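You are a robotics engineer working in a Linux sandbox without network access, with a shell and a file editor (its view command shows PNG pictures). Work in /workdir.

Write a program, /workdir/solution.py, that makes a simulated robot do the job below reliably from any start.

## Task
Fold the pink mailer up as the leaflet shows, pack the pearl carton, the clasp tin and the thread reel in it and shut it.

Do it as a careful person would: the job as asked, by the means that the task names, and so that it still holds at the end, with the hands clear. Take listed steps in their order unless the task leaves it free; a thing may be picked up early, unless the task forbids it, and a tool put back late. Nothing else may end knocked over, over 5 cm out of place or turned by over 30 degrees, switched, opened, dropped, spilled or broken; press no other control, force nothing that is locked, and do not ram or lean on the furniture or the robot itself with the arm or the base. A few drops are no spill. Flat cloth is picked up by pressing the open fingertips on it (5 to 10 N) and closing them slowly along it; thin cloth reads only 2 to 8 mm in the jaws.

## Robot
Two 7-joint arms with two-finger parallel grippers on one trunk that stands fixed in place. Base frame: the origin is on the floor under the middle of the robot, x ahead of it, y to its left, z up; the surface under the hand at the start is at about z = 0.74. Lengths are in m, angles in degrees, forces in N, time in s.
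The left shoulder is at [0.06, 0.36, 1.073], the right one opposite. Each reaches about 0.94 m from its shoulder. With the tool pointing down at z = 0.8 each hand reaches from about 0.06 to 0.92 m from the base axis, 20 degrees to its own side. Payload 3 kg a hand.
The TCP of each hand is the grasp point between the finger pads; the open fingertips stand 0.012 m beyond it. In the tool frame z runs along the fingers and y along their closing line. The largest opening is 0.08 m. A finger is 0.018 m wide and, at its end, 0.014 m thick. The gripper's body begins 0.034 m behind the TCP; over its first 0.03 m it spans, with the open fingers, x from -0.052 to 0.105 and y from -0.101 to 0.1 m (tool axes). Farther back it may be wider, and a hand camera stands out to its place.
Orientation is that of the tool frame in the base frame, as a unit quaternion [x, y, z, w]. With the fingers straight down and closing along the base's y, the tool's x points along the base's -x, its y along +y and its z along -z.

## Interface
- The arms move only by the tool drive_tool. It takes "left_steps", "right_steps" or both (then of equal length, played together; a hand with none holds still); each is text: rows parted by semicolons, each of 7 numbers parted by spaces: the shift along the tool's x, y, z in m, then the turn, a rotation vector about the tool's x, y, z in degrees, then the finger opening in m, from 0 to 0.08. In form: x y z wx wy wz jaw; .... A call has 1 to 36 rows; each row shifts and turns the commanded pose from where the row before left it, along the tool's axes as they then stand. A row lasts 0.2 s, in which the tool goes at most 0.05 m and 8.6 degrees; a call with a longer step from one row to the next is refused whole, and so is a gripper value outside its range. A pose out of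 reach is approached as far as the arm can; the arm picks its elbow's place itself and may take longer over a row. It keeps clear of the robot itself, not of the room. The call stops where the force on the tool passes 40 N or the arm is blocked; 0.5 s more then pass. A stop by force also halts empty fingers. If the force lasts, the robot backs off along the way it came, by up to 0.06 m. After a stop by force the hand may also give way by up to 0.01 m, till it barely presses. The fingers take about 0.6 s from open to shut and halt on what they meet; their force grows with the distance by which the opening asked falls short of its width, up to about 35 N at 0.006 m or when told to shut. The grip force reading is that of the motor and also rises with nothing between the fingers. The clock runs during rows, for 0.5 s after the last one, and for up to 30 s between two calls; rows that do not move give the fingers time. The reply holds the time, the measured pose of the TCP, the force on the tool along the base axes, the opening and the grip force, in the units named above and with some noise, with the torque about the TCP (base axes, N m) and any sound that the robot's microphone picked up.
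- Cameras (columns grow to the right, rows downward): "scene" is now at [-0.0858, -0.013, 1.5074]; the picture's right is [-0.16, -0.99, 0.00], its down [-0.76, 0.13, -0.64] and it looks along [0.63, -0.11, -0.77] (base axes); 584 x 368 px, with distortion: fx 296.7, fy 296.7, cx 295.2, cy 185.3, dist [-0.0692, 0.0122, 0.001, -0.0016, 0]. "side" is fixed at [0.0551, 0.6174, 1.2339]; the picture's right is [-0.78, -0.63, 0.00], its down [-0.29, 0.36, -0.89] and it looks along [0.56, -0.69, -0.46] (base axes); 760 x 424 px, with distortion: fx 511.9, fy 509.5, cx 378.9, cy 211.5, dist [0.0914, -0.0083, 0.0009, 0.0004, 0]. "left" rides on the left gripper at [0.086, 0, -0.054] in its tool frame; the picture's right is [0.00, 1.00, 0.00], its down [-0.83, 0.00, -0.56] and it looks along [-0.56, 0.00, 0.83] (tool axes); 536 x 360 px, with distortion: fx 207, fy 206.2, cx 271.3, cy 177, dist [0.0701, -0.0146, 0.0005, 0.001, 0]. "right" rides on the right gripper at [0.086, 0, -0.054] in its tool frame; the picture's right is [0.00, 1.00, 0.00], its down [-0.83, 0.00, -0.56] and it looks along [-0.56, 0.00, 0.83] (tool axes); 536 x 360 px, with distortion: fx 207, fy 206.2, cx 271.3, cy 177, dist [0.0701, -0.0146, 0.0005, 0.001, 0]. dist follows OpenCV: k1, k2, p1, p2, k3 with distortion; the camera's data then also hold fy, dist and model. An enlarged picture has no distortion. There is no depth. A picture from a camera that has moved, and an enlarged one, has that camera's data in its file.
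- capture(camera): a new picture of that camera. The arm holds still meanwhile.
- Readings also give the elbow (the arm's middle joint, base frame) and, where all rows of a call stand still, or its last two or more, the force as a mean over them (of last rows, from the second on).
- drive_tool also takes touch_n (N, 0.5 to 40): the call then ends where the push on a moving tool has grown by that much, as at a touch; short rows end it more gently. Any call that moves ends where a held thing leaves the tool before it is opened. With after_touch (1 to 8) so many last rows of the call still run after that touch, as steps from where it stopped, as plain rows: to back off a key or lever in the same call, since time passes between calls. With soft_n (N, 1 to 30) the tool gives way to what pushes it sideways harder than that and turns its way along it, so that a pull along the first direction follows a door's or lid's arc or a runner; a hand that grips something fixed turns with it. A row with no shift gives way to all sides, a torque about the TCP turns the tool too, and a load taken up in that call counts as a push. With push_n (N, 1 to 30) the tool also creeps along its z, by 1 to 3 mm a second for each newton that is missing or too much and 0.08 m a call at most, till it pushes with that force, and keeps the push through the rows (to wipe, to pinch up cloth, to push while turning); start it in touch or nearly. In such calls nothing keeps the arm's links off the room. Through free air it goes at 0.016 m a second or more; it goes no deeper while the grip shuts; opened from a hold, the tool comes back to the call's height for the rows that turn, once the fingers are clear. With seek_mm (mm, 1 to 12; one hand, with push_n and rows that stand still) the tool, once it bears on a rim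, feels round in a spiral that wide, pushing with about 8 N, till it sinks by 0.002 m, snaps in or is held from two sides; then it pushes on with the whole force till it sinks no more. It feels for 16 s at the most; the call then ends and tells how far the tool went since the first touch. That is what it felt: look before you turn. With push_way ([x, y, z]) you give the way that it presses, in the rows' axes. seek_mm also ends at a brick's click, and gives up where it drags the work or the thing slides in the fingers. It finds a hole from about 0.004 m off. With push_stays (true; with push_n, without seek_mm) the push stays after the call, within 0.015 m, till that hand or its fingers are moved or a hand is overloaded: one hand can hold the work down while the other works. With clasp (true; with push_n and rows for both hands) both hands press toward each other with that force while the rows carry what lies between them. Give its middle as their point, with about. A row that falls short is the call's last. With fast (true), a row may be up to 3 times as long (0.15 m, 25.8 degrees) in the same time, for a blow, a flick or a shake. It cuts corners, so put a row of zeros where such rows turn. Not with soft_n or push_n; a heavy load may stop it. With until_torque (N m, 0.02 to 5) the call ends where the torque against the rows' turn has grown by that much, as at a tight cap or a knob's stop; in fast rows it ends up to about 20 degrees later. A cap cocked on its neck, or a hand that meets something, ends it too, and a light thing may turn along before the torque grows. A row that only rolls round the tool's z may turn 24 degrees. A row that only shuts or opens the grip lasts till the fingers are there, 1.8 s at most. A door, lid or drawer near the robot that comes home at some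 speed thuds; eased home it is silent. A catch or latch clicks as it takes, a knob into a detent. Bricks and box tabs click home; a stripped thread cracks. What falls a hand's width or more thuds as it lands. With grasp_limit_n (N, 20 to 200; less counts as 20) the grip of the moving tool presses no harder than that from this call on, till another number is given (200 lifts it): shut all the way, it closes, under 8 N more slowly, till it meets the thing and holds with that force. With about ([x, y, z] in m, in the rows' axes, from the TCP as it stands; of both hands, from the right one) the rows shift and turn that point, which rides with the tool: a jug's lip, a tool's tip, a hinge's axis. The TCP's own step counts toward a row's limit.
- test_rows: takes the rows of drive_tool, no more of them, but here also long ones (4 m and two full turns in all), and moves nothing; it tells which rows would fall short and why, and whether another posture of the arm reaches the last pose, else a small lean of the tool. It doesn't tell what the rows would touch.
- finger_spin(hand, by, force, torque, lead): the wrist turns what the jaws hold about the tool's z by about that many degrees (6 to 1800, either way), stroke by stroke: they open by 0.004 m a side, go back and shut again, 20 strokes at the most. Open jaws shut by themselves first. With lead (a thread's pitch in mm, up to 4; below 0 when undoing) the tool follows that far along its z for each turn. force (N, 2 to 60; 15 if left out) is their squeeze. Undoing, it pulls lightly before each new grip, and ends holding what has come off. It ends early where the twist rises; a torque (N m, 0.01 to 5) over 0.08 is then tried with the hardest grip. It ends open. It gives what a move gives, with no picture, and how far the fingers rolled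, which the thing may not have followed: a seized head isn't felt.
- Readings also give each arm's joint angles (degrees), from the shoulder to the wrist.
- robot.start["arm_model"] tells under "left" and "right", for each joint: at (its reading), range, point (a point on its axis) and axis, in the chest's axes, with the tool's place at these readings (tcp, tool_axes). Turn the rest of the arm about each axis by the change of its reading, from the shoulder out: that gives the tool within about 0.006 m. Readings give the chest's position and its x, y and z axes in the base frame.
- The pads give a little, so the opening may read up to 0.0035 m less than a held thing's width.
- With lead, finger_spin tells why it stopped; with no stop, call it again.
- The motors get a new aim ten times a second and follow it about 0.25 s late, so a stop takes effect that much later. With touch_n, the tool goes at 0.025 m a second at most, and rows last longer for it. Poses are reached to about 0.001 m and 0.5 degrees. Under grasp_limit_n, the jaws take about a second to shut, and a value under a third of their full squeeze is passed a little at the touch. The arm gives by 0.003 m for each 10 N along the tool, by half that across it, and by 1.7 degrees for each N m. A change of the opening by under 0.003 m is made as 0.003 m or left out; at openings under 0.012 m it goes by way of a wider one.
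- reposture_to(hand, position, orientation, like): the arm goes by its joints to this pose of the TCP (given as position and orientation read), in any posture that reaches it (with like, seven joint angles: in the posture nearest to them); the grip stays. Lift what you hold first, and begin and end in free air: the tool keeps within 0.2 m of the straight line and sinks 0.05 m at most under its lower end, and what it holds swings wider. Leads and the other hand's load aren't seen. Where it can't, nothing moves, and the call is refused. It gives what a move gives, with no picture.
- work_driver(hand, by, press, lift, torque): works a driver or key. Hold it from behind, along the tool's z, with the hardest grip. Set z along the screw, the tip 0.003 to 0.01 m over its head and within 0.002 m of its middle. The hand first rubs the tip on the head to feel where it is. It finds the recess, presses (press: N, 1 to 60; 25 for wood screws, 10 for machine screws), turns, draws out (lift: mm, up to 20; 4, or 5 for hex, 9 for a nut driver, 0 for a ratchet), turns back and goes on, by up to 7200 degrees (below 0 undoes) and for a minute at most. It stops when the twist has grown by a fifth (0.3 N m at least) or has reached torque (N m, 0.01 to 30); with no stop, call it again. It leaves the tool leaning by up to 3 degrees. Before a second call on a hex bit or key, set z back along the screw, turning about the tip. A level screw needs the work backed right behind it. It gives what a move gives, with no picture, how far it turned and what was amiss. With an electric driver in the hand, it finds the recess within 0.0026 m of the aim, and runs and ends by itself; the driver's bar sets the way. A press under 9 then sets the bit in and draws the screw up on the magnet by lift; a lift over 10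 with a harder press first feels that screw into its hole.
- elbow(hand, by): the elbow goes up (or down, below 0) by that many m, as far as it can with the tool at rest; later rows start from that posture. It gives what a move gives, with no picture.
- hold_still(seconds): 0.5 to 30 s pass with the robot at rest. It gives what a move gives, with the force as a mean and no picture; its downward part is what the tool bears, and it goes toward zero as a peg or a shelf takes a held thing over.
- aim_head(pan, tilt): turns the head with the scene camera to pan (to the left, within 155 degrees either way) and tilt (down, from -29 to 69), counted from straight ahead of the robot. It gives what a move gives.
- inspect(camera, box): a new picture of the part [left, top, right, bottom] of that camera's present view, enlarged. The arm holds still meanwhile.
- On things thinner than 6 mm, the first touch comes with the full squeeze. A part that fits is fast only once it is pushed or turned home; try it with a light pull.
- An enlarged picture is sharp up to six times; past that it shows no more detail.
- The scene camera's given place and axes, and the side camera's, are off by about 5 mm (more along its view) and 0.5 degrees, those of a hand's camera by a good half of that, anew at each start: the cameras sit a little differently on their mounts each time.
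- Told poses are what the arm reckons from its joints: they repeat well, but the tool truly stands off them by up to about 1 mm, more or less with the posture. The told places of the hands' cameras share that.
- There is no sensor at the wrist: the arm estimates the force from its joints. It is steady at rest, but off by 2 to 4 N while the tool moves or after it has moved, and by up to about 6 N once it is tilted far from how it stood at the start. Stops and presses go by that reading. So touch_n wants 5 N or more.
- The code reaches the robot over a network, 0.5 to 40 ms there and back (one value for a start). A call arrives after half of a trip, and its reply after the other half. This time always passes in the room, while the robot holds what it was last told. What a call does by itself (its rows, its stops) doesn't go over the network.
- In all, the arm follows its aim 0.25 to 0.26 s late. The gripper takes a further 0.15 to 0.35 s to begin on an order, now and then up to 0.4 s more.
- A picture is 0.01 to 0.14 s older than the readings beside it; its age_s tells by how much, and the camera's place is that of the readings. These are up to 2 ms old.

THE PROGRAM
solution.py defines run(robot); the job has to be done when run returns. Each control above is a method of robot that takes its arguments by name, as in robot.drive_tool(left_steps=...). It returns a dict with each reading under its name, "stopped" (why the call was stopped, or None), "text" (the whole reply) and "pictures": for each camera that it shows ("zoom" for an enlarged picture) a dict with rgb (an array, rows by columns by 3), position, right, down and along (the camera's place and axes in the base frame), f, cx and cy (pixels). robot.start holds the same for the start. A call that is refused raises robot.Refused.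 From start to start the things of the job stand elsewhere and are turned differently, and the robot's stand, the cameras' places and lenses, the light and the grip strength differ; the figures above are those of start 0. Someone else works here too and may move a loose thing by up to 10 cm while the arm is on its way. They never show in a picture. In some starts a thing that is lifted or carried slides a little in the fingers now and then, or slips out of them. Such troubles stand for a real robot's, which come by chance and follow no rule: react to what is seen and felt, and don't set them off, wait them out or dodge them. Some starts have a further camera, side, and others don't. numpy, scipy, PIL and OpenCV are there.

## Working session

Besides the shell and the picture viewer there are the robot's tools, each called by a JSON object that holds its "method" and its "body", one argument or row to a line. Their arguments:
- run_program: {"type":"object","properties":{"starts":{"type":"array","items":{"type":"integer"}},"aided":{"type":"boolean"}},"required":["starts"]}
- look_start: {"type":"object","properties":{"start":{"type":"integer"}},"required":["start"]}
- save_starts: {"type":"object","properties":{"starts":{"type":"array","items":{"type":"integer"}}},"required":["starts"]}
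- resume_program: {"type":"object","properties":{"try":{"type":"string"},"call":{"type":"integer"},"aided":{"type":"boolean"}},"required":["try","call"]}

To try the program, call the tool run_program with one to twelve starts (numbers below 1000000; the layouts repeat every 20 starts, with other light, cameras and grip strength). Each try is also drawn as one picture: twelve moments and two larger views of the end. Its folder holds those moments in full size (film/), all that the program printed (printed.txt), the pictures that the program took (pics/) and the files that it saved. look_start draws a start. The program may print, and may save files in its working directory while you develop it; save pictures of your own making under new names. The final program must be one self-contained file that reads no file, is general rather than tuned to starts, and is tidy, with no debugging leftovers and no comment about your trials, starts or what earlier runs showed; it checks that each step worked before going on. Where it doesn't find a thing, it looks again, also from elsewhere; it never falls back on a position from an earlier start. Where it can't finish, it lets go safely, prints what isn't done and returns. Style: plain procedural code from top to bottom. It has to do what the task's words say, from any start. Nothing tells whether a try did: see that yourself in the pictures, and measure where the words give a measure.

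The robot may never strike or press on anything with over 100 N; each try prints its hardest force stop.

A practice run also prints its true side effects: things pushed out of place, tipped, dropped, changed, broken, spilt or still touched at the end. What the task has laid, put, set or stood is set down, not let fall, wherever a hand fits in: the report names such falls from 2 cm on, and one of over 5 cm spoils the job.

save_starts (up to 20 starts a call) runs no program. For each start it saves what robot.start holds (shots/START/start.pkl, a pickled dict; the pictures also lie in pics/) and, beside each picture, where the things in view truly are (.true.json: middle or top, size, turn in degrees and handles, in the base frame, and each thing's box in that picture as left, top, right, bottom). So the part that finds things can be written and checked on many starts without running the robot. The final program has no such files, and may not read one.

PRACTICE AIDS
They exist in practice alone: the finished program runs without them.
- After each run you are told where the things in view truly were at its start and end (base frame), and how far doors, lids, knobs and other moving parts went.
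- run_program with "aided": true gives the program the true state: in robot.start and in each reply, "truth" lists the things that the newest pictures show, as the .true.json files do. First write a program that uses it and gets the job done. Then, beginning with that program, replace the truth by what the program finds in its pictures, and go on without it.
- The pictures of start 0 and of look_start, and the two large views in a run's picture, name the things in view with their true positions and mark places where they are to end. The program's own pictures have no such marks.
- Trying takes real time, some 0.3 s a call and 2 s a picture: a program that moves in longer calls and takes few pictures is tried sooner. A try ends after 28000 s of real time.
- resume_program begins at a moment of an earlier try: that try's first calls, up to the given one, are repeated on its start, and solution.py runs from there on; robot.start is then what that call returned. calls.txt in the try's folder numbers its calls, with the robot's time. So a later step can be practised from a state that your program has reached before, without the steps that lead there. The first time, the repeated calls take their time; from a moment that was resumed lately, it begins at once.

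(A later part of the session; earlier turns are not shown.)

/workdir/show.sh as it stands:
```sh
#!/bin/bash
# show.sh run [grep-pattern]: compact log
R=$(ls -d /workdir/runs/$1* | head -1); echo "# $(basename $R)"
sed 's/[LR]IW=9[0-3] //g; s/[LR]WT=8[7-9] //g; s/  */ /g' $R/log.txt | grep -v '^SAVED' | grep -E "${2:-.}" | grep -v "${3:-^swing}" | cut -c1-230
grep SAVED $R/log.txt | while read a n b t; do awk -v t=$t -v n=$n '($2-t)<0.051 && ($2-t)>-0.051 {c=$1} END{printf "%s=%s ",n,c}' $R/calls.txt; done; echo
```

{"method": "run_program", "body": {
  "starts": [0,10,15,13],
  "aided": true
}}

```text
start 0: the program ran to its end; ended at 872 s after 346 calls; force stops 0; side effects: none; picture: runs/090_start0/film.png
truly, at the start (base frame, m): pink mailer middle [0.509, 0.07, 0.741], turned -86.0 degrees; pearl carton middle [0.628, -0.228, 0.759], turned -80.0 degrees; pink mailer inside top [0.513, 0.07, 0.743], turned -86.0 degrees; clasp tin middle [0.549, -0.242, 0.758], turned -84.0 degrees; thread reel middle [0.469, -0.242, 0.758], turned -84.0 degrees; beige project board middle [0.549, -0.237, 0.745], turned -84.0 degrees; pink mailer right inner wall middle [0.522, -0.119, 0.741], turned to 0.0 degrees (shut 90.0, open 0.0); pink mailer back wall middle [0.595, 0.075, 0.741], turned to -0.0 degrees (shut 90.0, open 0.0); pink mailer left back ear middle [0.586, 0.184, 0.741], turned to 0.0 degrees (shut 90.0, open 0.0); pink mailer right wall top middle [0.52, -0.085, 0.741], turned to 0.0 degrees (shut 90.0, open 0.0); pink mailer left lid wing middle [0.672, 0.181, 0.741], turned to 0.0 degrees (shut 90.0, open 0.0); pink mailer left outer wall middle [0.501, 0.189, 0.741], turned to -0.0 degrees (shut 90.0, open 0.0); pink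 mailer lid middle [0.678, 0.081, 0.741], turned to -0.0 degrees (shut 90.0, open 0.0); teal t-shirt middle [0.706, -0.462, 0.776], its own corners (two of the hem, then the upper outer ends) [[0.71, -0.541, 0.745], [0.702, -0.469, 0.745], [0.804, -0.412, 0.745], [0.629, -0.516, 0.745]], the middle of its top edge [0.729, -0.378, 0.749], 20% lying open; pink mailer left wall top middle [0.499, 0.224, 0.741], turned to 0.0 degrees (shut 90.0, open 0.0); pink mailer right front ear middle [0.433, -0.045, 0.741], turned to -0.0 degrees (shut 90.0, open 0.0)
truly, at the end (base frame, m): pink mailer middle [0.49, 0.195, 0.741], turned -91.0 degrees; pearl carton middle [0.491, 0.223, 0.752], turned 179.0 degrees; pink mailer inside top [0.494, 0.195, 0.743], turned -91.0 degrees; clasp tin middle [0.489, 0.167, 0.751], turned -40.0 degrees; thread reel middle [0.49, 0.226, 0.769], turned -39.0 degrees; beige project board middle [0.55, -0.237, 0.745], turned -83.0 degrees; pink mailer right wall top middle [0.488, 0.11, 0.805], turned to 88.0 degrees (shut 90.0, open 0.0); pink mailer right outer wall middle [0.488, 0.107, 0.773], turned to 89.6 degrees (shut 90.0, open 0.0); pink mailer right back ear middle [0.517, 0.109, 0.771], turned to 89.5 degrees (shut 90.0, open 0.0); pink mailer right inner wall middle [0.488, 0.114, 0.774], turned to 91.3 degrees (shut 90.0, open 0.0); pink mailer right front ear middle [0.457, 0.111, 0.772], turned to 89.5 degrees (shut 90.0, open 0.0); pink mailer right lid wing middle [0.489, 0.121, 0.779], turned to 98.3 degrees (shut 90.0, open 0.0); pink mailer left wall top middle [0.492, 0.28, 0.804], turned to 90.7 degrees (shut 90.0, open 0.0); teal t-shirt middle [0.706, -0.462, 0.776], its own corners (two of the hem, then the upper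 outer ends) [[0.71, -0.541, 0.745], [0.702, -0.469, 0.745], [0.804, -0.412, 0.745], [0.629, -0.516, 0.745]], the middle of its top edge [0.729, -0.378, 0.749], 20% lying open; pink mailer left outer wall middle [0.492, 0.284, 0.773], turned to 89.6 degrees (shut 90.0, open 0.0); pink mailer left front ear middle [0.462, 0.281, 0.772], turned to 89.5 degrees (shut 90.0, open 0.0)
truly, parts that move: pink mailer right inner wall turns from 90 (shut) to 0 (open) degrees: 0 at the start, 0 to 111.1 on the way, 91.3 at the end; pink mailer back wall turns from 90 (shut) to 0 (open) degrees: -0 at the start, -0.1 to 136.6 on the way, 91 at the end; pink mailer left back ear turns from 90 (shut) to 0 (open) degrees: 0 at the start, -1.2 to 137.6 on the way, 89.5 at the end; pink mailer right wall top turns from 90 (shut) to 0 (open) degrees: 0 at the start, -0.1 to 98.3 on the way, 88 at the end; pink mailer left lid wing turns from 90 (shut) to 0 (open) degrees: 0 at the start, -1.4 to 163.6 on the way, 97.7 at the end; pink mailer left outer wall turns from 90 (shut) to 0 (open) degrees: -0 at the start, -0 to 90.4 on the way, 89.6 at the end; pink mailer lid turns from 90 (shut) to 0 (open) degrees: -0 at the start, -6.6 to 91.5 on the way, 91.5 at the end; pink mailer left wall top turns from 90 (shut) to 0 (open) degrees: 0 at the start, 0 to 99.2 on the way, 90.7 at the end

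start 10: the program ran to its end; ended at 764 s after 320 calls; force stops 0; side effects: none; picture: runs/090_start10/film.png
truly, at the start (base frame, m): pink mailer middle [0.584, 0.208, 0.741], turned 10.0 degrees; pearl carton middle [0.577, -0.194, 0.759], turned 140.0 degrees; pink mailer inside top [0.583, 0.212, 0.743], turned 10.0 degrees; clasp tin middle [0.629, -0.133, 0.758], turned 136.0 degrees; thread reel middle [0.691, -0.081, 0.758], turned 136.0 degrees; pink mailer right back ear middle [0.676, 0.31, 0.741], turned to 0.0 degrees (shut 90.0, open 0.0); pink mailer right outer wall middle [0.702, 0.229, 0.741], turned to -0.0 degrees (shut 90.0, open 0.0); pink mailer back wall middle [0.569, 0.292, 0.741], turned to -0.0 degrees (shut 90.0, open 0.0); pink mailer right wall top middle [0.736, 0.235, 0.741], turned to 0.0 degrees (shut 90.0, open 0.0); pink mailer right front ear middle [0.706, 0.144, 0.741], turned to -0.0 degrees (shut 90.0, open 0.0); pink mailer right inner wall middle [0.77, 0.241, 0.741], turned to 0.0 degrees (shut 90.0, open 0.0); pink mailer front wall middle [0.599, 0.124, 0.741], turned to 0.0 degrees (shut 90.0, open 0.0); pink mailer right lid wing middle [0.653, 0.392, 0.741], turned to 0.0 degrees (shut 90.0, open 0.0); pink mailer lid middle [0.554, 0.375, 0.741], turned to -0.0 degrees (shut 90.0, open 0.0); pink mailer left back ear middle [0.462, 0.272, 0.741], turned to 0.0 degrees (shut 90.0, open 0.0); pink mailer left outer wall middle [0.466, 0.187, 0.741], turned to -0.0 degrees (shut 90.0, open 0.0)
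truly, at the end (base frame, m): pink mailer middle [0.523, 0.21, 0.741], turned -81.0 degrees; pearl carton middle [0.522, 0.237, 0.752], turned -171.0 degrees; pink mailer inside top [0.527, 0.211, 0.743], turned -81.0 degrees; clasp tin middle [0.535, 0.187, 0.751], turned -169.0 degrees; thread reel middle [0.692, -0.081, 0.758], turned 136.0 degrees; beige project board middle [0.634, -0.136, 0.745], turned 136.0 degrees; pink mailer left lid wing middle [0.562, 0.317, 0.857], turned to -0.2 degrees (shut 90.0, open 0.0); pink mailer right lid wing middle [0.594, 0.12, 0.857], turned to -4.2 degrees (shut 90.0, open 0.0); pink mailer left wall top middle [0.51, 0.294, 0.804], turned to 90.8 degrees (shut 90.0, open 0.0); pink mailer right wall top middle [0.536, 0.126, 0.805], turned to 90.2 degrees (shut 90.0, open 0.0); pink mailer left outer wall middle [0.51, 0.298, 0.773], turned to 89.6 degrees (shut 90.0, open 0.0); pink mailer left back ear middle [0.54, 0.299, 0.772], turned to 89.5 degrees (shut 90.0, open 0.0); pink mailer left inner wall middle [0.511, 0.291, 0.773], turned to 88.5 degrees (shut 90.0, open 0.0); pink mailer left front ear middle [0.48, 0.29, 0.772], turned to 89.5 degrees (shut 90.0, open 0.0); pink mailer right front ear middle [0.506, 0.121, 0.772], turned to 89.5 degrees (shut 90.0, open 0.0); pink mailer right outer wall middle [0.537, 0.123, 0.773], turned to 89.6 degrees (shut 90.0, open 0.0)
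truly, parts that move: pink mailer right back ear turns from 90 (shut) to 0 (open) degrees: 0 at the start, -0.9 to 133.4 on the way, 89.5 at the end; pink mailer right outer wall turns from 90 (shut) to 0 (open) degrees: -0 at the start, -0.6 to 90.5 on the way, 89.6 at the end; pink mailer back wall turns from 90 (shut) to 0 (open) degrees: -0 at the start, -1.5 to 132.5 on the way, 89.8 at the end; pink mailer right wall top turns from 90 (shut) to 0 (open) degrees: 0 at the start, 0 to 98.2 on the way, 90.2 at the end; pink mailer right front ear turns from 90 (shut) to 0 (open) degrees: -0 at the start, -0 to 151.4 on the way, 89.5 at the end; pink mailer right inner wall turns from 90 (shut) to 0 (open) degrees: 0 at the start, 0 to 100.5 on the way, 89.1 at the end; pink mailer front wall turns from 90 (shut) to 0 (open) degrees: 0 at the start, 0 to 129.4 on the way, 89.4 at the end; pink mailer right lid wing turns from 90 (shut) to 0 (open) degrees: 0 at the start, -15.3 to 0.2 on the way, -4.2 at the end
With the clasp tin: stopped (right hand): the arm was blocked (forearm on something outside); the commanded pose is now the measured one

start 15: the program ran to its end; ended at 756 s after 320 calls; force stops 0; side effects: none; picture: runs/090_start15/film.png
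truly, at the start (base frame, m): pink mailer middle [0.457, 0.225, 0.741], turned 8.0 degrees; pearl carton middle [0.488, -0.178, 0.759], turned 138.0 degrees; pink mailer inside top [0.456, 0.229, 0.743], turned 8.0 degrees; clasp tin middle [0.542, -0.118, 0.758], turned 134.0 degrees; thread reel middle [0.605, -0.069, 0.758], turned 134.0 degrees; beige project board middle [0.545, -0.122, 0.745], turned 134.0 degrees; teal t-shirt middle [0.656, -0.412, 0.776], its own corners (two of the hem, then the upper outer ends) [[0.66, -0.491, 0.745], [0.652, -0.419, 0.745], [0.754, -0.362, 0.745], [0.579, -0.466, 0.745]], the middle of its top edge [0.679, -0.328, 0.749], 20% lying open; pink mailer right wall top middle [0.61, 0.248, 0.741], turned to 0.0 degrees (shut 90.0, open 0.0); white basket middle [0.665, -0.415, 0.782], turned 0.0 degrees; pink mailer right outer wall middle [0.575, 0.242, 0.741], turned to -0.0 degrees (shut 90.0, open 0.0); pink mailer right inner wall middle [0.644, 0.253, 0.741], turned to 0.0 degrees (shut 90.0, open 0.0); pink mailer right back ear middle [0.552, 0.324, 0.741], turned to 0.0 degrees (shut 90.0, open 0.0); pink mailer right front ear middle [0.576, 0.158, 0.741], turned to -0.0 degrees (shut 90.0, open 0.0); pink mailer right lid wing middle [0.531, 0.407, 0.741], turned to 0.0 degrees (shut 90.0, open 0.0); pink mailer back wall middle [0.444, 0.31, 0.741], turned to -0.0 degrees (shut 90.0, open 0.0); pink mailer front wall middle [0.469, 0.141, 0.741], turned to 0.0 degrees (shut 90.0, open 0.0)
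truly, at the end (base frame, m): pink mailer middle [0.489, 0.24, 0.741], turned -89.0 degrees; pearl carton middle [0.494, 0.268, 0.752], turned -179.0 degrees; pink mailer inside top [0.493, 0.241, 0.743], turned -89.0 degrees; clasp tin middle [0.493, 0.213, 0.751], turned -174.0 degrees; thread reel middle [0.581, -0.088, 0.758], turned 140.0 degrees; beige project board middle [0.525, -0.147, 0.745], turned 140.0 degrees; pink mailer left lid wing middle [0.543, 0.342, 0.857], turned to -0.2 degrees (shut 90.0, open 0.0); pink mailer left wall top middle [0.487, 0.326, 0.804], turned to 91.0 degrees (shut 90.0, open 0.0); pink mailer left outer wall middle [0.487, 0.329, 0.773], turned to 89.6 degrees (shut 90.0, open 0.0); pink mailer left back ear middle [0.518, 0.326, 0.772], turned to 89.5 degrees (shut 90.0, open 0.0); pink mailer left inner wall middle [0.487, 0.322, 0.773], turned to 88.3 degrees (shut 90.0, open 0.0); pink mailer left front ear middle [0.457, 0.325, 0.772], turned to 89.5 degrees (shut 90.0, open 0.0); teal t-shirt middle [0.656, -0.412, 0.776], its own corners (two of the hem, then the upper outer ends) [[0.66, -0.491, 0.745], [0.652, -0.419, 0.745], [0.754, -0.362, 0.745], [0.579, -0.466, 0.745]], the middle of its top edge [0.679, -0.328, 0.749], 20% lying open; pink mailer tuck flap middle [0.546, 0.242, 0.937], turned to 1.1 degrees (shut 90.0, open 0.0); white basket middle [0.665, -0.415, 0.782], turned 0.0 degrees; pink mailer right lid wing middle [0.55, 0.142, 0.857], turned to -8.4 degrees (shut 90.0, open 0.0)
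truly, parts that move: pink mailer right wall top turns from 90 (shut) to 0 (open) degrees: 0 at the start, -0.1 to 99 on the way, 89.5 at the end; pink mailer right outer wall turns from 90 (shut) to 0 (open) degrees: -0 at the start, -0.1 to 90.5 on the way, 89.6 at the end; pink mailer right inner wall turns from 90 (shut) to 0 (open) degrees: 0 at the start, 0 to 101.9 on the way, 89.9 at the end; pink mailer right back ear turns from 90 (shut) to 0 (open) degrees: 0 at the start, -2.4 to 133 on the way, 89.5 at the end; pink mailer right front ear turns from 90 (shut) to 0 (open) degrees: -0 at the start, -0 to 150.7 on the way, 89.5 at the end; pink mailer right lid wing turns from 90 (shut) to 0 (open) degrees: 0 at the start, -20.9 to 0 on the way, -8.4 at the end; pink mailer back wall turns from 90 (shut) to 0 (open) degrees: -0 at the start, -0 to 136.3 on the way, 89.3 at the end; pink mailer front wall turns from 90 (shut) to 0 (open) degrees: 0 at the start, 0 to 129 on the way, 89.4 at the end

start 13: the program ran to its end; ended at 917 s after 364 calls; force stops 0; side effects: none; picture: runs/090_start13/film.png
truly, at the start (base frame, m): pink mailer middle [0.44, 0.034, 0.741], turned -141.0 degrees; pearl carton middle [0.345, -0.266, 0.759], turned 13.0 degrees; pink mailer inside top [0.443, 0.031, 0.743], turned -141.0 degrees; clasp tin middle [0.363, -0.344, 0.758], turned 9.0 degrees; thread reel middle [0.367, -0.425, 0.758], turned 9.0 degrees; teal t-shirt middle [0.656, -0.512, 0.776], its own corners (two of the hem, then the upper outer ends) [[0.66, -0.591, 0.745], [0.652, -0.519, 0.745], [0.754, -0.462, 0.745], [0.579, -0.566, 0.745]], the middle of its top edge [0.679, -0.428, 0.749], 20% lying open; pink mailer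 front wall middle [0.386, 0.1, 0.741], turned to 0.0 degrees (shut 90.0, open 0.0); pink mailer right front ear middle [0.303, 0.03, 0.741], turned to -0.0 degrees (shut 90.0, open 0.0); white basket middle [0.665, -0.515, 0.782], turned 0.0 degrees; pink mailer right outer wall middle [0.347, -0.042, 0.741], turned to -0.0 degrees (shut 90.0, open 0.0); pink mailer back wall middle [0.494, -0.032, 0.741], turned to -0.0 degrees (shut 90.0, open 0.0); pink mailer left front ear middle [0.47, 0.168, 0.741], turned to -0.0 degrees (shut 90.0, open 0.0); pink mailer left outer wall middle [0.533, 0.11, 0.741], turned to -0.0 degrees (shut 90.0, open 0.0); pink mailer right wall top middle [0.32, -0.064, 0.741], turned to 0.0 degrees (shut 90.0, open 0.0); pink mailer right back ear middle [0.41, -0.1, 0.741], turned to 0.0 degrees (shut 90.0, open 0.0); beige project board middle [0.358, -0.345, 0.745], turned 9.0 degrees
truly, at the end (base frame, m): pink mailer middle [0.496, 0.198, 0.741], turned -90.0 degrees; pearl carton middle [0.499, 0.225, 0.752], turned 1.0 degrees; pink mailer inside top [0.5, 0.198, 0.743], turned -90.0 degrees; clasp tin middle [0.499, 0.172, 0.751], turned 54.0 degrees; thread reel middle [0.498, 0.228, 0.769], turned 54.0 degrees; beige project board middle [0.358, -0.345, 0.745], turned 9.0 degrees; pink mailer right wall top middle [0.496, 0.113, 0.805], turned to 87.1 degrees (shut 90.0, open 0.0); pink mailer right outer wall middle [0.496, 0.109, 0.773], turned to 89.6 degrees (shut 90.0, open 0.0); pink mailer right back ear middle [0.526, 0.113, 0.771], turned to 89.5 degrees (shut 90.0, open 0.0); pink mailer right front ear middle [0.465, 0.113, 0.772], turned to 89.5 degrees (shut 90.0, open 0.0); pink mailer right inner wall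 middle [0.496, 0.116, 0.774], turned to 92.3 degrees (shut 90.0, open 0.0); pink mailer left wall top middle [0.496, 0.283, 0.805], turned to 89.3 degrees (shut 90.0, open 0.0); pink mailer right lid wing middle [0.497, 0.124, 0.779], turned to 98.6 degrees (shut 90.0, open 0.0); pink mailer left outer wall middle [0.496, 0.286, 0.773], turned to 89.6 degrees (shut 90.0, open 0.0); pink mailer left back ear middle [0.526, 0.283, 0.771], turned to 89.5 degrees (shut 90.0, open 0.0); pink mailer left front ear middle [0.466, 0.283, 0.772], turned to 89.5 degrees (shut 90.0, open 0.0)
truly, parts that move: pink mailer front wall turns from 90 (shut) to 0 (open) degrees: 0 at the start, 0 to 128.8 on the way, 89.4 at the end; pink mailer right front ear turns from 90 (shut) to 0 (open) degrees: -0 at the start, -0 to 149.9 on the way, 89.5 at the end; pink mailer right outer wall turns from 90 (shut) to 0 (open) degrees: -0 at the start, -0 to 90.4 on the way, 89.6 at the end; pink mailer back wall turns from 90 (shut) to 0 (open) degrees: -0 at the start, -0.1 to 136.2 on the way, 91 at the end; pink mailer left front ear turns from 90 (shut) to 0 (open) degrees: -0 at the start, -0 to 143.4 on the way, 89.5 at the end; pink mailer left outer wall turns from 90 (shut) to 0 (open) degrees: -0 at the start, -0 to 90.4 on the way, 89.6 at the end; pink mailer right wall top turns from 90 (shut) to 0 (open) degrees: 0 at the start, -0.1 to 98.1 on the way, 87.1 at the end; pink mailer right back ear turns from 90 (shut) to 0 (open) degrees: 0 at the start, -2.4 to 130.3 on the way, 89.5 at the end
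```

```bash
cd /workdir; ./show.sh 090_start0
```

```text
# 090_start0
== survey t=0
== lay_out t=1
LOOK 0.86/0.86 0.86 [515.5 65.3 -86.7] err [-6.5 4.7 0.7]
LOOK 0.84/0.83 0.84 [392.7 154.4 -85.6] err [-7.7 2.6 0.6]
LOOK 0.86/0.86 0.86 [387.1 159.4 -89. ] err [-7.1 2.6 1. ]
LOOK cal 0.78 [379.2 161.9 -88.6] err [0.8 0.1 0.6]
[-5.5 6.2 -0.9 0.2 1.4 -5.7] [ 0.4 -0.3 0.1 1.5 7.4 1.9]
LOOK 0.88/0.88 0.88 [379.2 162. -88.6] err [0.8 0. 0.6]
== raise_walls t=62
a110 l[19.8 -7.5 2.9] F[-5 2 13] g39.9 r[39.0 -38.2 50.7] F[-1 -3 4] FW=106 M(0 4 1 y1 t0) 
LOOK 0.86/0.87 0.87 [381.1 161.6 -88.5] err [0.9 0.4 0.5] F 57/nan
up r[39.4 -52.9 33.4] F[-0 -2 10] g2.9 FW=89 M(1 2 1 y0 t0) 
most r[39.8 -40.0 30.4] F[0 0 3] g2.9 FW=116 M(1 1 1 y0 t0) 
rest r[39.9 -69.7 89.9] F[-1 -0 0] g50.3 FW=64 M(1 2 2 y0 t0) 
up r[39.5 -53.9 50.3] F[0 -1 9] g2.7 FW=89 M(1 2 2 y0 t0) 
most r[40.1 -23.6 39.8] F[-0 -0 3] g2.7 FW=129 M(2 -0 2 y0 t0) 
rest r[41.0 -69.4 89.9] F[-0 -0 -0] g50.0 FW=76 M(2 1 2 y0 t0) 
LOOK 0.89/0.89 0.89 [380.8 159.7 -88.8] err [1.2 0.3 0.8] F 89/nan
up r[39.8 -53.8 38.3] F[-1 -2 -0] g2.9 FW=90 M(-0 0 2 y-0 t0) 
tilt l[-49.6 86.0 3.2] F[-3 -3 12] g40.1 r[40.3 -15.8 116.4] F[0 -4 -2] g2.9 BW=46 FW=50 M(0 18 41 y0 t46) 
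free l[-50.3 84.5 139.9] F[-4 -1 -1] g40.1 r[39.6 -48.4 150.3] F[-1 -2 0] g39.9 BW=17 FW=73 M(0 3 18 y0 t17) 
down l[-49.6 84.6 139.8] F[-3 1 1] g40.1 r[151.1 -2.7 3.0] F[1 -2 9] BW=17 FW=73 M(-0 -0 2 y0 t0) 
a100 l[19.9 21.7 198.7] F[-4 -0 0] r[150.7 -2.7 3.0] F[-0 -1 8] BW=93 FW=73 L=10 M(-0 -1 2 y1 t0) TF=3 
a139 l[20.4 -12.2 63.5] F[-4 2 3] BW=137 FW=73 L=4 M(-1 -1 2 y1 t0) RBE=-3 RLW=-21 
back l[19.9 171.0 258.3] F[-4 -1 2] r[150.5 -2.7 3.0] F[-0 -1 8] BW=79 FW=73 M(-1 -1 2 y1 t0) RLW=-9 
LOOK 0.86/0.86 0.86 [371.7 209.5 -89.5] err [0.3 0.5 0.5] B 79/nan L 2/nan
== first_ear t=278
up r[40.5 -54.2 46.5] F[-0 -3 4] g2.9 BW=74 FW=90 M(2 0 1 y1 t0) RLW=-9 
most BW=66 FW=88 LBE=127 M(1 1 1 y0 t0) 
rest BW=66 FW=88 LBE=74 M(1 1 2 y0 t0) 
LOOK 0.86/0.86 0.86 [489.5 197.8 -90.1] err [1.5 1.2 0.1] B 67/nan L -2/nan LBE 74/nan
== right_side t=339
brace l[-73.7 -53.0 19.5] F[-1 -1 3] g6.1 BW=90 FW=79 LBE=79 M(-2 7 2 y2 t0) 
brace l[-73.2 -53.1 20.2] F[-2 1 1] g5.1 BW=89 FW=82 LBE=76 M(-1 6 2 y2 t0) 
LOOK glance [ 3.3 -0.2 2. ] 0.60 [489.5 197.8 -90.1] err [5.5 1.2 2.1] B 89/89 L -0/-1
most BW=87 FW=90 LBE=71 M(-1 1 2 y1 t0) RFE=135 RLW=-8 
rest BW=87 FW=90 LBE=70 M(-0 -0 2 y1 t0) RFE=79 
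most BW=87 FW=91 LBE=69 M(-0 -1 2 y0 t0) RBE=135 RFE=83 RLW=-8 
rest BW=87 FW=91 LBE=69 M(-0 -1 2 y0 t0) RFE=83 RLW=-8 
under l[-73.4 -34.3 65.6] F[-4 -1 6] g2.9 r[223.1 -19.8 37.8] F[4 -2 2] BW=87 FW=91 LBE=69 LOW=3 M(-0 6 25 y0 t26) 
a90 l[-73.7 -53.0 20.7] F[-5 -1 6] g2.9 r[88.1 -29.1 133.1] F[0 -1 1] FW=91 LBE=69 M(-0 -0 2 y0 t0) RIW=6 RLW=-8 ROW=87 RWT=7 
p110 l[-73.6 -53.0 20.6] F[-5 -2 4] g2.9 r[38.6 -0.4 56.9] F[-1 -1 3] g79.4 FW=91 LBE=69 M(-0 -0 2 y0 t0) RIW=10 RLW=-8 RWT=95 
squeeze l[-74.4 -52.4 20.3] F[-4 -1 5] g2.9 r[84.2 2.6 26.4] F[2 -3 6] g9.1 BW=86 FW=91 LBE=67 M(-1 -0 1 y0 t0) RIW=111 RWT=69 
press r[84.8 2.8 21.5] F[5 -5 21] g9.1 BW=86 FW=90 LBE=64 M(-0 -0 1 y0 t0) RIW=110 RWT=70 
open r[83.2 3.1 19.3] F[1 -1 12] g20.1 BW=86 FW=90 LBE=63 M(-0 -0 1 y0 t0) RWT=90 heard: click, click
home r[82.5 3.6 19.3] F[5 -7 26] g20.1 BW=88 FW=90 M(-1 1 1 y0 t0) RLW=-8 RWT=90 
LOOK 0.81/0.81 0.81 [490.1 197. -90.3] err [-0.1 1. 0.3] L -1/nan
== left_side t=486
hold r[55.2 -56.5 41.7] F[-2 0 0] g2.9 BW=88 FW=90 LBE=62 M(-1 -0 4 y0 t3) RLW=-8 
most BW=88 FW=90 LBE=62 LFE=142 M(-1 -0 4 y0 t3) 
rest BW=88 FW=90 LFE=84 M(-2 -0 4 y0 t3) RLW=-8 
most BW=88 FW=90 LBE=138 LFE=85 M(-1 1 4 y0 t3) 
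rest BW=88 FW=90 LFE=85 M(-2 -0 4 y0 t3) 
under l[-222.7 -19.2 38.3] F[-6 -1 -3] r[56.4 -26.8 85.2] F[3 -1 1] g2.9 BW=88 FW=90 M(0 7 26 y0 t24) RLW=-8 
a90 l[-88.2 -28.6 133.2] F[-6 -2 2] r[55.2 -55.7 42.2] F[1 -1 2] g2.9 FW=88 LIW=6 LOW=86 LWT=10 M(-1 1 3 y0 t1) 
p110 l[-38.6 -0.8 57.1] F[-2 -0 3] g79.8 r[55.2 -56.0 42.1] F[1 -1 2] g2.9 FW=87 LIW=11 LWT=94 M(-1 1 2 y0 t0) 
squeeze l[-84.0 1.7 24.9] F[0 -2 -2] g9.7 r[205.9 -89.0 117.3] F[-1 0 1] g39.9 BW=89 FW=89 LIW=100 LWT=80 M(1 -0 2 y0 t0) heard: click, click
press l[-84.0 2.8 20.4] F[-3 -5 22] g9.3 BW=89 FW=89 LIW=98 LWT=82 M(1 1 2 y0 t0) 
open l[-83.7 3.1 19.4] F[-1 -4 19] g20.3 BW=89 FW=89 LIW=89 LWT=91 M(1 1 2 y0 t0) 
home l[-83.7 3.2 19.4] F[-1 -6 26] g20.3 BW=89 FW=89 LIW=89 LWT=91 M(1 1 2 y0 t0) 
LOOK 0.77/0.78 0.78 [491.6 195.9 -90.7] err [-0.6 1.1 0.7] L 0/nan
== pack_all t=620
GOOD pearl carton 0.81 [ 629. -232. 100.] [ 627. -230. 100.] (array([ 628., -228., 759.]), -80.0)
floor r[423.5 141.6 10.2] F[1 -2 8] g69.7 M(-1 -1 1 y1 t0) RLW=-8 
grip r[423.9 140.1 16.3] F[-0 -0 -1] g48.8 M(-1 -1 1 y1 t0) RLW=-8 
low r[-30.2 0.1 22.6] F[-0 -1 1] g48.8 BW=89 FW=89 LIW=89 LWT=91 M(-1 -1 1 y1 t0) 
INSIDE pearl carton 0.79 [array([ -30. , 1.6, -740. ])] (array([494., 226., 752.]), 180.0)
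GOOD clasp tin 0.78 [ 551. -248. 0.] [ 549. -242. 0.] (array([ 549., -242., 758.]), -84.0)
floor r[437.5 63.3 10.3] F[-1 -4 11] g69.9 LWT=91 M(-4 -1 1 y1 t0) RLW=-8 
grip r[437.5 63.1 15.8] F[-1 -1 1] g47.7 LWT=91 M(-4 -1 1 y1 t0) RLW=-8 
low r[31.3 0.5 22.4] F[-1 -1 0] g47.7 BW=89 FW=89 LIW=89 M(-0 -1 1 y1 t0) 
INSIDE clasp tin 0.56 [array([ 32. , -1.6, -740. ])] (array([492., 164., 751.]), -38.0)
GOOD thread reel 0.94 [ 471. -246. 0.] [ 467. -244. 0.] (array([ 469., -242., 758.]), -84.0)
floor r[440.8 -18.4 10.4] F[-1 -4 11] g66.9 LWT=91 M(6 -1 1 y1 t0) RLW=-8 
grip r[440.8 -18.9 16.5] F[0 -1 0] g46.5 LWT=91 M(6 -1 1 y1 t0) RLW=-8 
low r[-27.8 0.7 30.0] F[-1 -1 -0] g46.5 BW=89 FW=89 LIW=89 LWT=91 M(6 -1 1 y1 t0) 
INSIDE thread reel 0.76 [array([ -28. , -0.3, -740. ]), array([ -32.1, 9.6, -740. ])] (array([493., 226., 769.]), -38.0)
LOOK 0.82/0.84 0.84 [489.5 194.9 -91.2] err [0.5 1.1 1.2]
== fold_flaps t=706
hold l[-54.5 -54.8 41.4] F[-3 -3 2] g2.9 BW=89 FW=89 LIW=89 LWT=91 M(-0 -3 2 y0 t0) 
t41 BW=89 FW=89 LIW=89 LWT=91 M(-0 -3 2 y0 t0) 
most r[49.0 39.4 124.4] F[-0 -2 -0] g11.2 FW=89 LIW=89 LWT=91 M(-1 -2 2 y1 t0) RLW=165 TF=41 
rest BW=90 FW=89 LIW=89 LWT=91 M(-0 -3 2 y0 t0) RLW=98 
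hold r[84.4 -29.9 46.4] F[-1 -1 2] g9.7 BW=90 FW=89 LWT=91 M(-1 -2 2 y0 t0) RLW=98 
most l[-49.1 39.1 124.1] F[-4 -3 -4] g12.0 FW=89 LLW=164 LWT=91 M(-0 -1 2 y0 t0) RLW=98 TF=41 
rest BW=90 FW=89 LLW=98 LWT=91 M(-1 -2 1 y0 t0) RLW=98 
LOOK 0.87/0.89 0.89 [488.2 195.2 -91.7] err [-0.2 0.8 0.7] L -1/nan T 45/nan LW 97/98 RW 157/98
== shut t=827
l12 l[0.8 1.5 148.9] F[-2 -3 5] g67.6 BW=91 FW=89 L=17 LLW=98 LWT=91 M(-1 -0 1 y1 t0) RLW=98 TF=111 
l30 l[0.3 -19.2 128.3] F[-3 -3 8] g64.6 BW=91 FW=89 L=20 LIW=89 LLW=98 LWT=91 M(0 -0 1 y1 t0) RLW=98 TF=116 
l48 l[0.5 -34.7 102.0] F[-4 -2 8] g64.4 BW=91 FW=89 L=40 LIW=89 LLW=98 LWT=91 M(0 1 1 y1 t0) RLW=98 TF=116 
l56 l[0.5 -38.7 87.5] F[-4 -2 6] g64.2 BW=91 FW=89 L=50 LIW=89 LLW=98 LWT=91 M(-1 2 1 y1 t0) RLW=98 TF=116 
l64 l[0.5 -41.0 74.3] F[-5 -0 3] g63.6 BW=91 FW=89 L=59 LIW=89 LLW=98 LWT=91 M(0 3 1 y1 t0) RLW=98 TF=115 
l80 l[0.5 22.7 74.1] F[-3 3 3] g78.5 BW=91 FW=89 L=75 LIW=89 LLW=98 LWT=91 M(0 2 1 y1 t0) RLW=98 TF=101 
l96 l[0.5 22.1 66.7] F[-2 -1 8] g78.3 BW=91 FW=89 L=92 LIW=89 LLW=98 LWT=91 M(0 2 1 y1 t0) RLW=98 TF=88 
off l[0.2 -13.6 78.2] F[-2 1 1] g78.5 FW=89 L=92 LIW=89 LLW=98 LWT=91 M(0 2 1 y1 t0) RLW=98 TF=88 
down l[0.6 -13.7 64.3] F[-4 -4 15] g77.5 FW=89 L=92 LIW=89 LLW=98 LWT=91 M(0 2 1 y1 t0) RLW=98 TF=88 
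end l[-119.4 -15.1 151.2] F[-1 1 -0] g78.5 BW=91 FW=89 L=92 LIW=89 LLW=98 LWT=91 M(0 2 1 y1 t0) TF=88 
LOOK 0.90/0.88 0.90 [489.5 194.5 -91.9] err [0.5 0.5 0.9] L 173/nan
placed=37 front=50 set=76 lid=114 ear1=136 right=195 left=245 packed=293 wings=331 shut=346 
```

View /workdir/runs/090_start0/film.png

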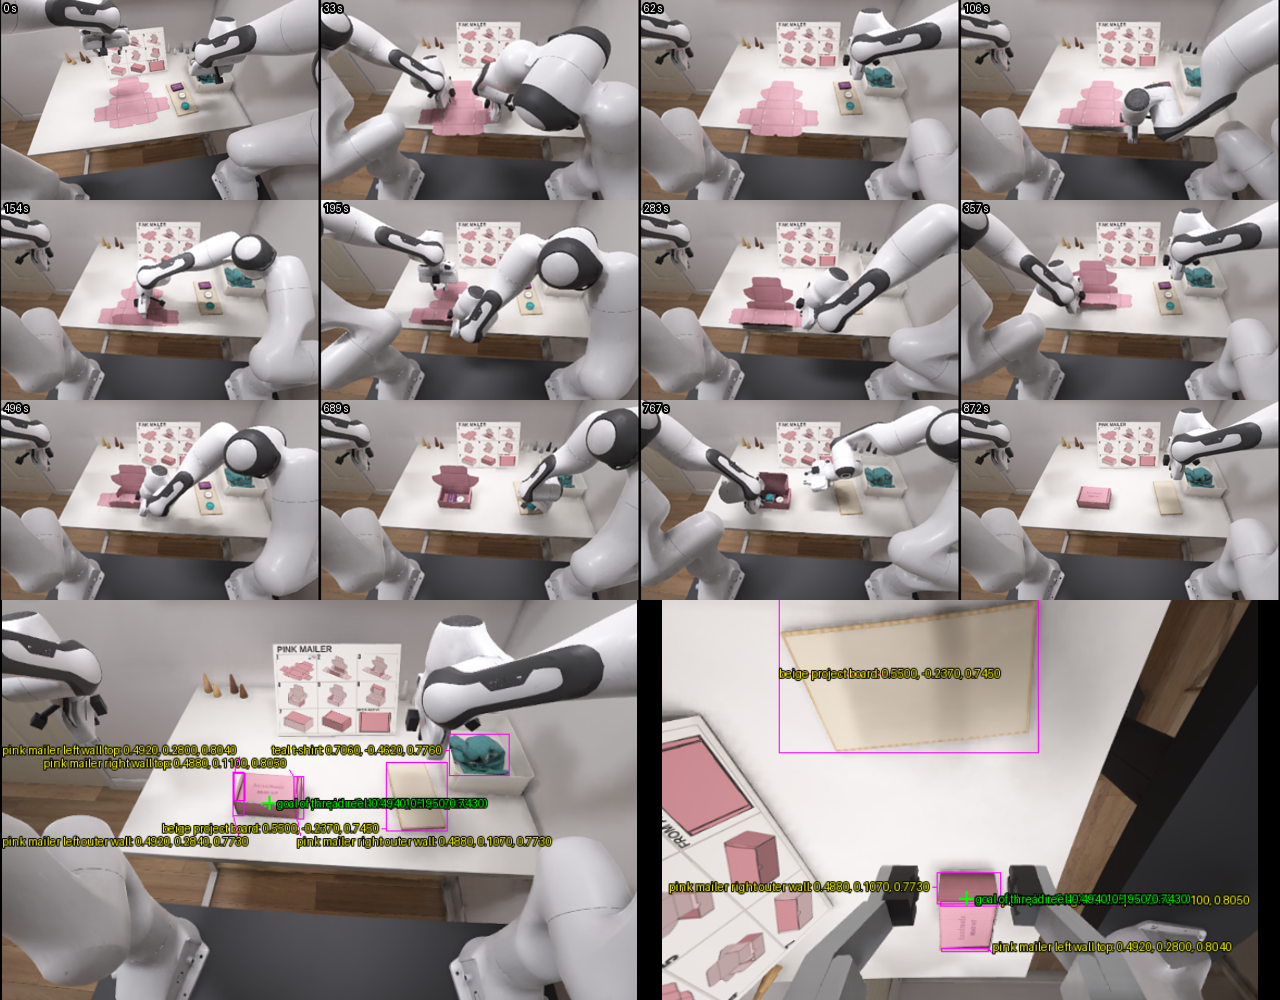

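```bash
cd /workdir && for r in 090_start10 090_start15; do ./show.sh $r | sed -n '/== pack_all/,$p'; cat runs/$r/printed.txt | cut -c1-200; done; ./show.sh 090_start13 'LOOK|brace|squeeze|RETRY|INSIDE|^l[0-9]|^end|TROUBLE'
```

```text
== pack_all t=677
GOOD pearl carton 0.84 [ 569. -200. 140.] [ 577. -192. 140.] (array([ 577., -194., 759.]), 140.0)
floor r[395.2 52.9 10.7] F[-0 -3 7] g70.1 LWT=91 M(1 0 1 y-0 t0) RIW=89 RWT=90 
grip r[395.6 52.4 16.0] F[-0 1 -2] g48.6 LWT=91 M(1 0 1 y-0 t0) RIW=89 RWT=90 
low r[-30.0 0.7 22.9] F[1 -1 -2] g48.6 BW=89 FW=89 LIW=88 LWT=91 M(1 0 1 y-0 t0) RIW=89 RWT=90 
INSIDE pearl carton 0.79 [array([ -30. , -1.5, -740. ])] (array([519., 232., 752.]), -179.0)
GOOD clasp tin 0.75 [ 621. -138. 0.] [ 629. -130. 0.] (array([ 629., -133., 758.]), 136.0)
floor r[334.1 106.3 10.7] F[1 -4 8] g69.8 BW=89 M(-4 -1 1 y-0 t0) RIW=89 RWT=90 
grip r[334.4 105.0 15.6] F[-1 -0 -2] g47.7 BW=89 M(-4 -1 1 y-0 t0) RIW=89 RWT=90 
low r[31.9 0.4 22.7] F[-1 -2 -1] g47.7 BW=89 FW=89 LIW=88 M(1 -1 1 y-0 t0) RIW=89 RWT=90 
INSIDE clasp tin 0.52 [] (array([522., 170., 751.]), -178.0)
GOOD clasp tin 0.52 [515. 170. 0.] None (array([535., 187., 751.]), -169.0)
RETRY stopped (right hand): the arm was blocked (forearm on something outside); the commanded pose is now the measured one
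INSIDE clasp tin 0.52 [] (array([535., 187., 751.]), -169.0)
TROUBLE stopped (right hand): the arm was blocked (forearm on something outside); the commanded pose is now the measured one ['job:1265', 'stages:1264', 'pack_all:1237', 'pack:798', 'search_good:725', 'swing:371']
abort l[-418.1 -9.9 239.8] F[-1 -0 0] g29.4 r[399.0 -24.2 260.4] F[-1 -1 -1] g69.8 LIW=88 LWT=91 M(-8 5 1 y8 t0) RWT=90 the right forearm leant on something, up to 24 N / stopped (right hand): the arm was blocked (forearm on somet
J [59, -16, -88, 131, -21, 52, -75] [83, -19, -61, 138, -21, 54, 36]
placed=62 front=75 set=100 lid=139 ear1=161 right=220 left=269 
With the clasp tin: stopped (right hand): the arm was blocked (forearm on something outside); the commanded pose is now the measured one
== pack_all t=686
GOOD pearl carton 0.84 [ 489. -182. 140.] [ 469. -204. 144.] (array([ 473., -207., 759.]), 144.0)
floor r[448.8 -24.6 10.6] F[2 -3 14] g70.1 LWT=91 M(2 1 1 y0 t0) 
grip r[449.0 -24.8 15.7] F[-0 -1 -1] g48.8 LWT=91 M(2 1 1 y0 t0) 
low r[-30.0 1.0 22.2] F[-0 0 -1] g48.8 BW=89 FW=89 LIW=88 LWT=91 M(1 1 1 y0 t0) 
INSIDE pearl carton 0.72 [array([ -32. , 4.3, -740. ])] (array([495., 275., 752.]), -179.0)
GOOD clasp tin 0.73 [ 543. -124. 0.] [ 521. -140. 0.] (array([ 521., -143., 758.]), 140.0)
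floor r[383.9 27.9 10.8] F[-0 -3 10] g69.8 LWT=91 M(-4 0 1 y-1 t0) RLW=-8 
grip r[384.4 27.3 15.6] F[3 1 -1] g47.7 LWT=91 M(-4 0 1 y-1 t0) RLW=-8 
low r[31.0 0.2 22.0] F[1 0 -2] g47.7 BW=89 FW=89 LIW=88 LWT=91 M(-0 -1 1 y0 t0) RWT=90 
INSIDE clasp tin 0.52 [] (array([493., 213., 751.]), -174.0)
TROUBLE stopped (right hand): the arm was blocked (forearm on something outside); the commanded pose is now the measured one ['job:1265', 'stages:1264', 'pack_all:1237', 'pack:798', 'search_good:725', 'swing:371']
abort l[-374.8 15.0 240.1] F[-0 0 0] g28.5 r[448.2 -37.0 264.9] F[0 0 -1] g69.8 LIW=88 LWT=91 M(5 -1 1 y0 t0) RLW=-8 the right forearm leant on something, up to 12 N / stopped (right hand): the arm was blocked (forearm on somethin
J [59, -16, -88, 131, -21, 52, -75] [61, -22, -38, 145, -19, 53, -138]
placed=70 front=83 set=109 lid=147 ear1=169 right=230 left=280 
# 090_start13
LOOK 0.76/0.77 0.77 [ 439.4 33.5 -140.7] err [ 0.6 0.5 -0.3]
LOOK 0.82/0.82 0.82 [ 414.9 230.6 -139.8] err [ 0.1 -0.6 -0.2]
LOOK 0.83/0.83 0.83 [ 392.5 226.8 -105.8] err [ 0.5 -0.8 -0.2]
LOOK 0.83/0.83 0.83 [396.3 203.8 -92.8] err [-0.3 0.2 -0.2]
LOOK 0.81/0.81 0.81 [396.4 204.4 -92.8] err [-0.4 -0.4 -0.2]
LOOK 0.82/0.81 0.82 [330.5 163.1 -93.1] err [ 0.5 -0.1 0.1]
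LOOK cal 0.79 [331.8 162.3 -92.9] err [-0.8 0.7 -0.1]
LOOK 0.90/0.90 0.90 [331.9 162.3 -92.9] err [-0.9 0.7 -0.1]
LOOK 0.88/0.87 0.88 [333. 161.8 -92.8] err [-1. 1.2 -0.2] F 59/nan
LOOK 0.91/0.90 0.91 [333.7 161.8 -92.7] err [-0.7 1.2 -0.3] F 87/nan
LOOK 0.89/0.88 0.89 [315.2 210.5 -88.6] err [-0.2 0.5 -0.4] B 79/nan L 2/nan
LOOK 0.88/0.88 0.88 [491.7 196.8 -89.9] err [-0.7 1.2 -0.1] B 66/nan L -1/nan LBE 75/nan
brace l[-74.5 -52.8 19.5] F[-1 3 2] g2.9 BW=86 FW=90 LBE=75 M(-1 2 2 y1 t0) 
brace l[-73.2 -52.9 19.8] F[-0 3 4] g2.9 BW=84 FW=90 LBE=75 M(-1 1 2 y1 t0) 
LOOK glance [1.6 0. 1.1] 0.52 [491.7 196.8 -89.9] err [1.3 1.2 0.9] B 85/84 L -1/-0
squeeze l[-73.3 -53.1 19.6] F[2 1 3] g2.9 r[83.8 1.2 26.9] F[-1 -2 3] g10.4 BW=84 FW=90 LBE=71 M(-0 0 2 y-0 t0) RIW=109 RWT=69 
LOOK 0.83/0.83 0.83 [495.7 197.7 -89.8] err [-1.7 0.3 -0.2] L -0/nan
squeeze l[-84.4 1.5 24.9] F[1 2 2] g10.1 r[205.5 -88.7 118.3] F[0 -1 0] g39.9 BW=88 FW=88 LIW=109 LWT=69 M(-0 -1 2 y-0 t0) 
LOOK 0.79/0.78 0.79 [497.6 197.2 -89.7] err [-1.6 -0.2 -0.3] L 0/nan
INSIDE pearl carton 0.73 [array([ -30. , 2.1, -740. ])] (array([499., 227., 752.]), 1.0)
INSIDE clasp tin 0.63 [array([ 32. , 1.9, -740. ])] (array([499., 165., 751.]), 55.0)
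INSIDE thread reel 0.78 [array([ -30. , 0.1, -740. ]), array([ -33.9, 12.2, -740. ])] (array([498., 228., 769.]), 53.0)
LOOK 0.80/0.80 0.80 [495.8 197.2 -90.2] err [-0.8 -0.2 0.2]
LOOK 0.85/0.84 0.85 [496.6 197.6 -90.3] err [-1.6 0.4 0.3] L 0/nan T 42/nan LW 95/95 RW 164/99
l12 l[0.7 1.2 149.9] F[1 -4 8] g67.0 BW=91 L=21 LLW=95 M(-0 -2 2 y0 t0) RLW=99 TF=116 
l30 l[0.4 -19.7 126.5] F[1 1 2] g66.3 BW=91 FW=89 L=24 LLW=95 M(-0 1 1 y0 t0) RLW=99 TF=114 
l48 l[0.4 -35.1 100.5] F[2 1 2] g66.6 BW=91 FW=89 L=41 LLW=95 M(-0 0 1 y0 t0) RLW=99 TF=116 
l56 l[0.0 -38.8 87.7] F[2 -0 6] g66.4 BW=91 FW=89 L=49 LLW=95 M(-0 1 1 y0 t0) RLW=99 TF=115 
l64 l[0.1 -41.3 74.2] F[2 -1 6] g66.4 BW=91 FW=89 L=58 LLW=95 M(-0 1 1 y0 t0) RLW=99 TF=115 
l80 l[0.3 22.9 73.5] F[1 2 5] g79.4 BW=91 FW=89 L=75 LLW=95 M(-0 -1 1 y0 t0) RLW=99 TF=101 
l96 l[0.1 22.2 66.8] F[1 -1 11] g79.0 BW=91 FW=89 L=92 LLW=95 M(-0 -1 1 y0 t0) RLW=99 TF=88 
end l[-120.3 -15.1 150.1] F[1 -1 0] g79.4 BW=91 FW=89 L=92 LLW=95 M(-0 -1 1 y0 t0) TF=88 
LOOK 0.89/0.86 0.89 [497. 197.6 -89.8] err [-1. 0.4 -0.2] L 174/nan
placed=54 front=67 set=92 lid=131 ear1=153 right=212 left=262 packed=311 wings=349 shut=364 
```

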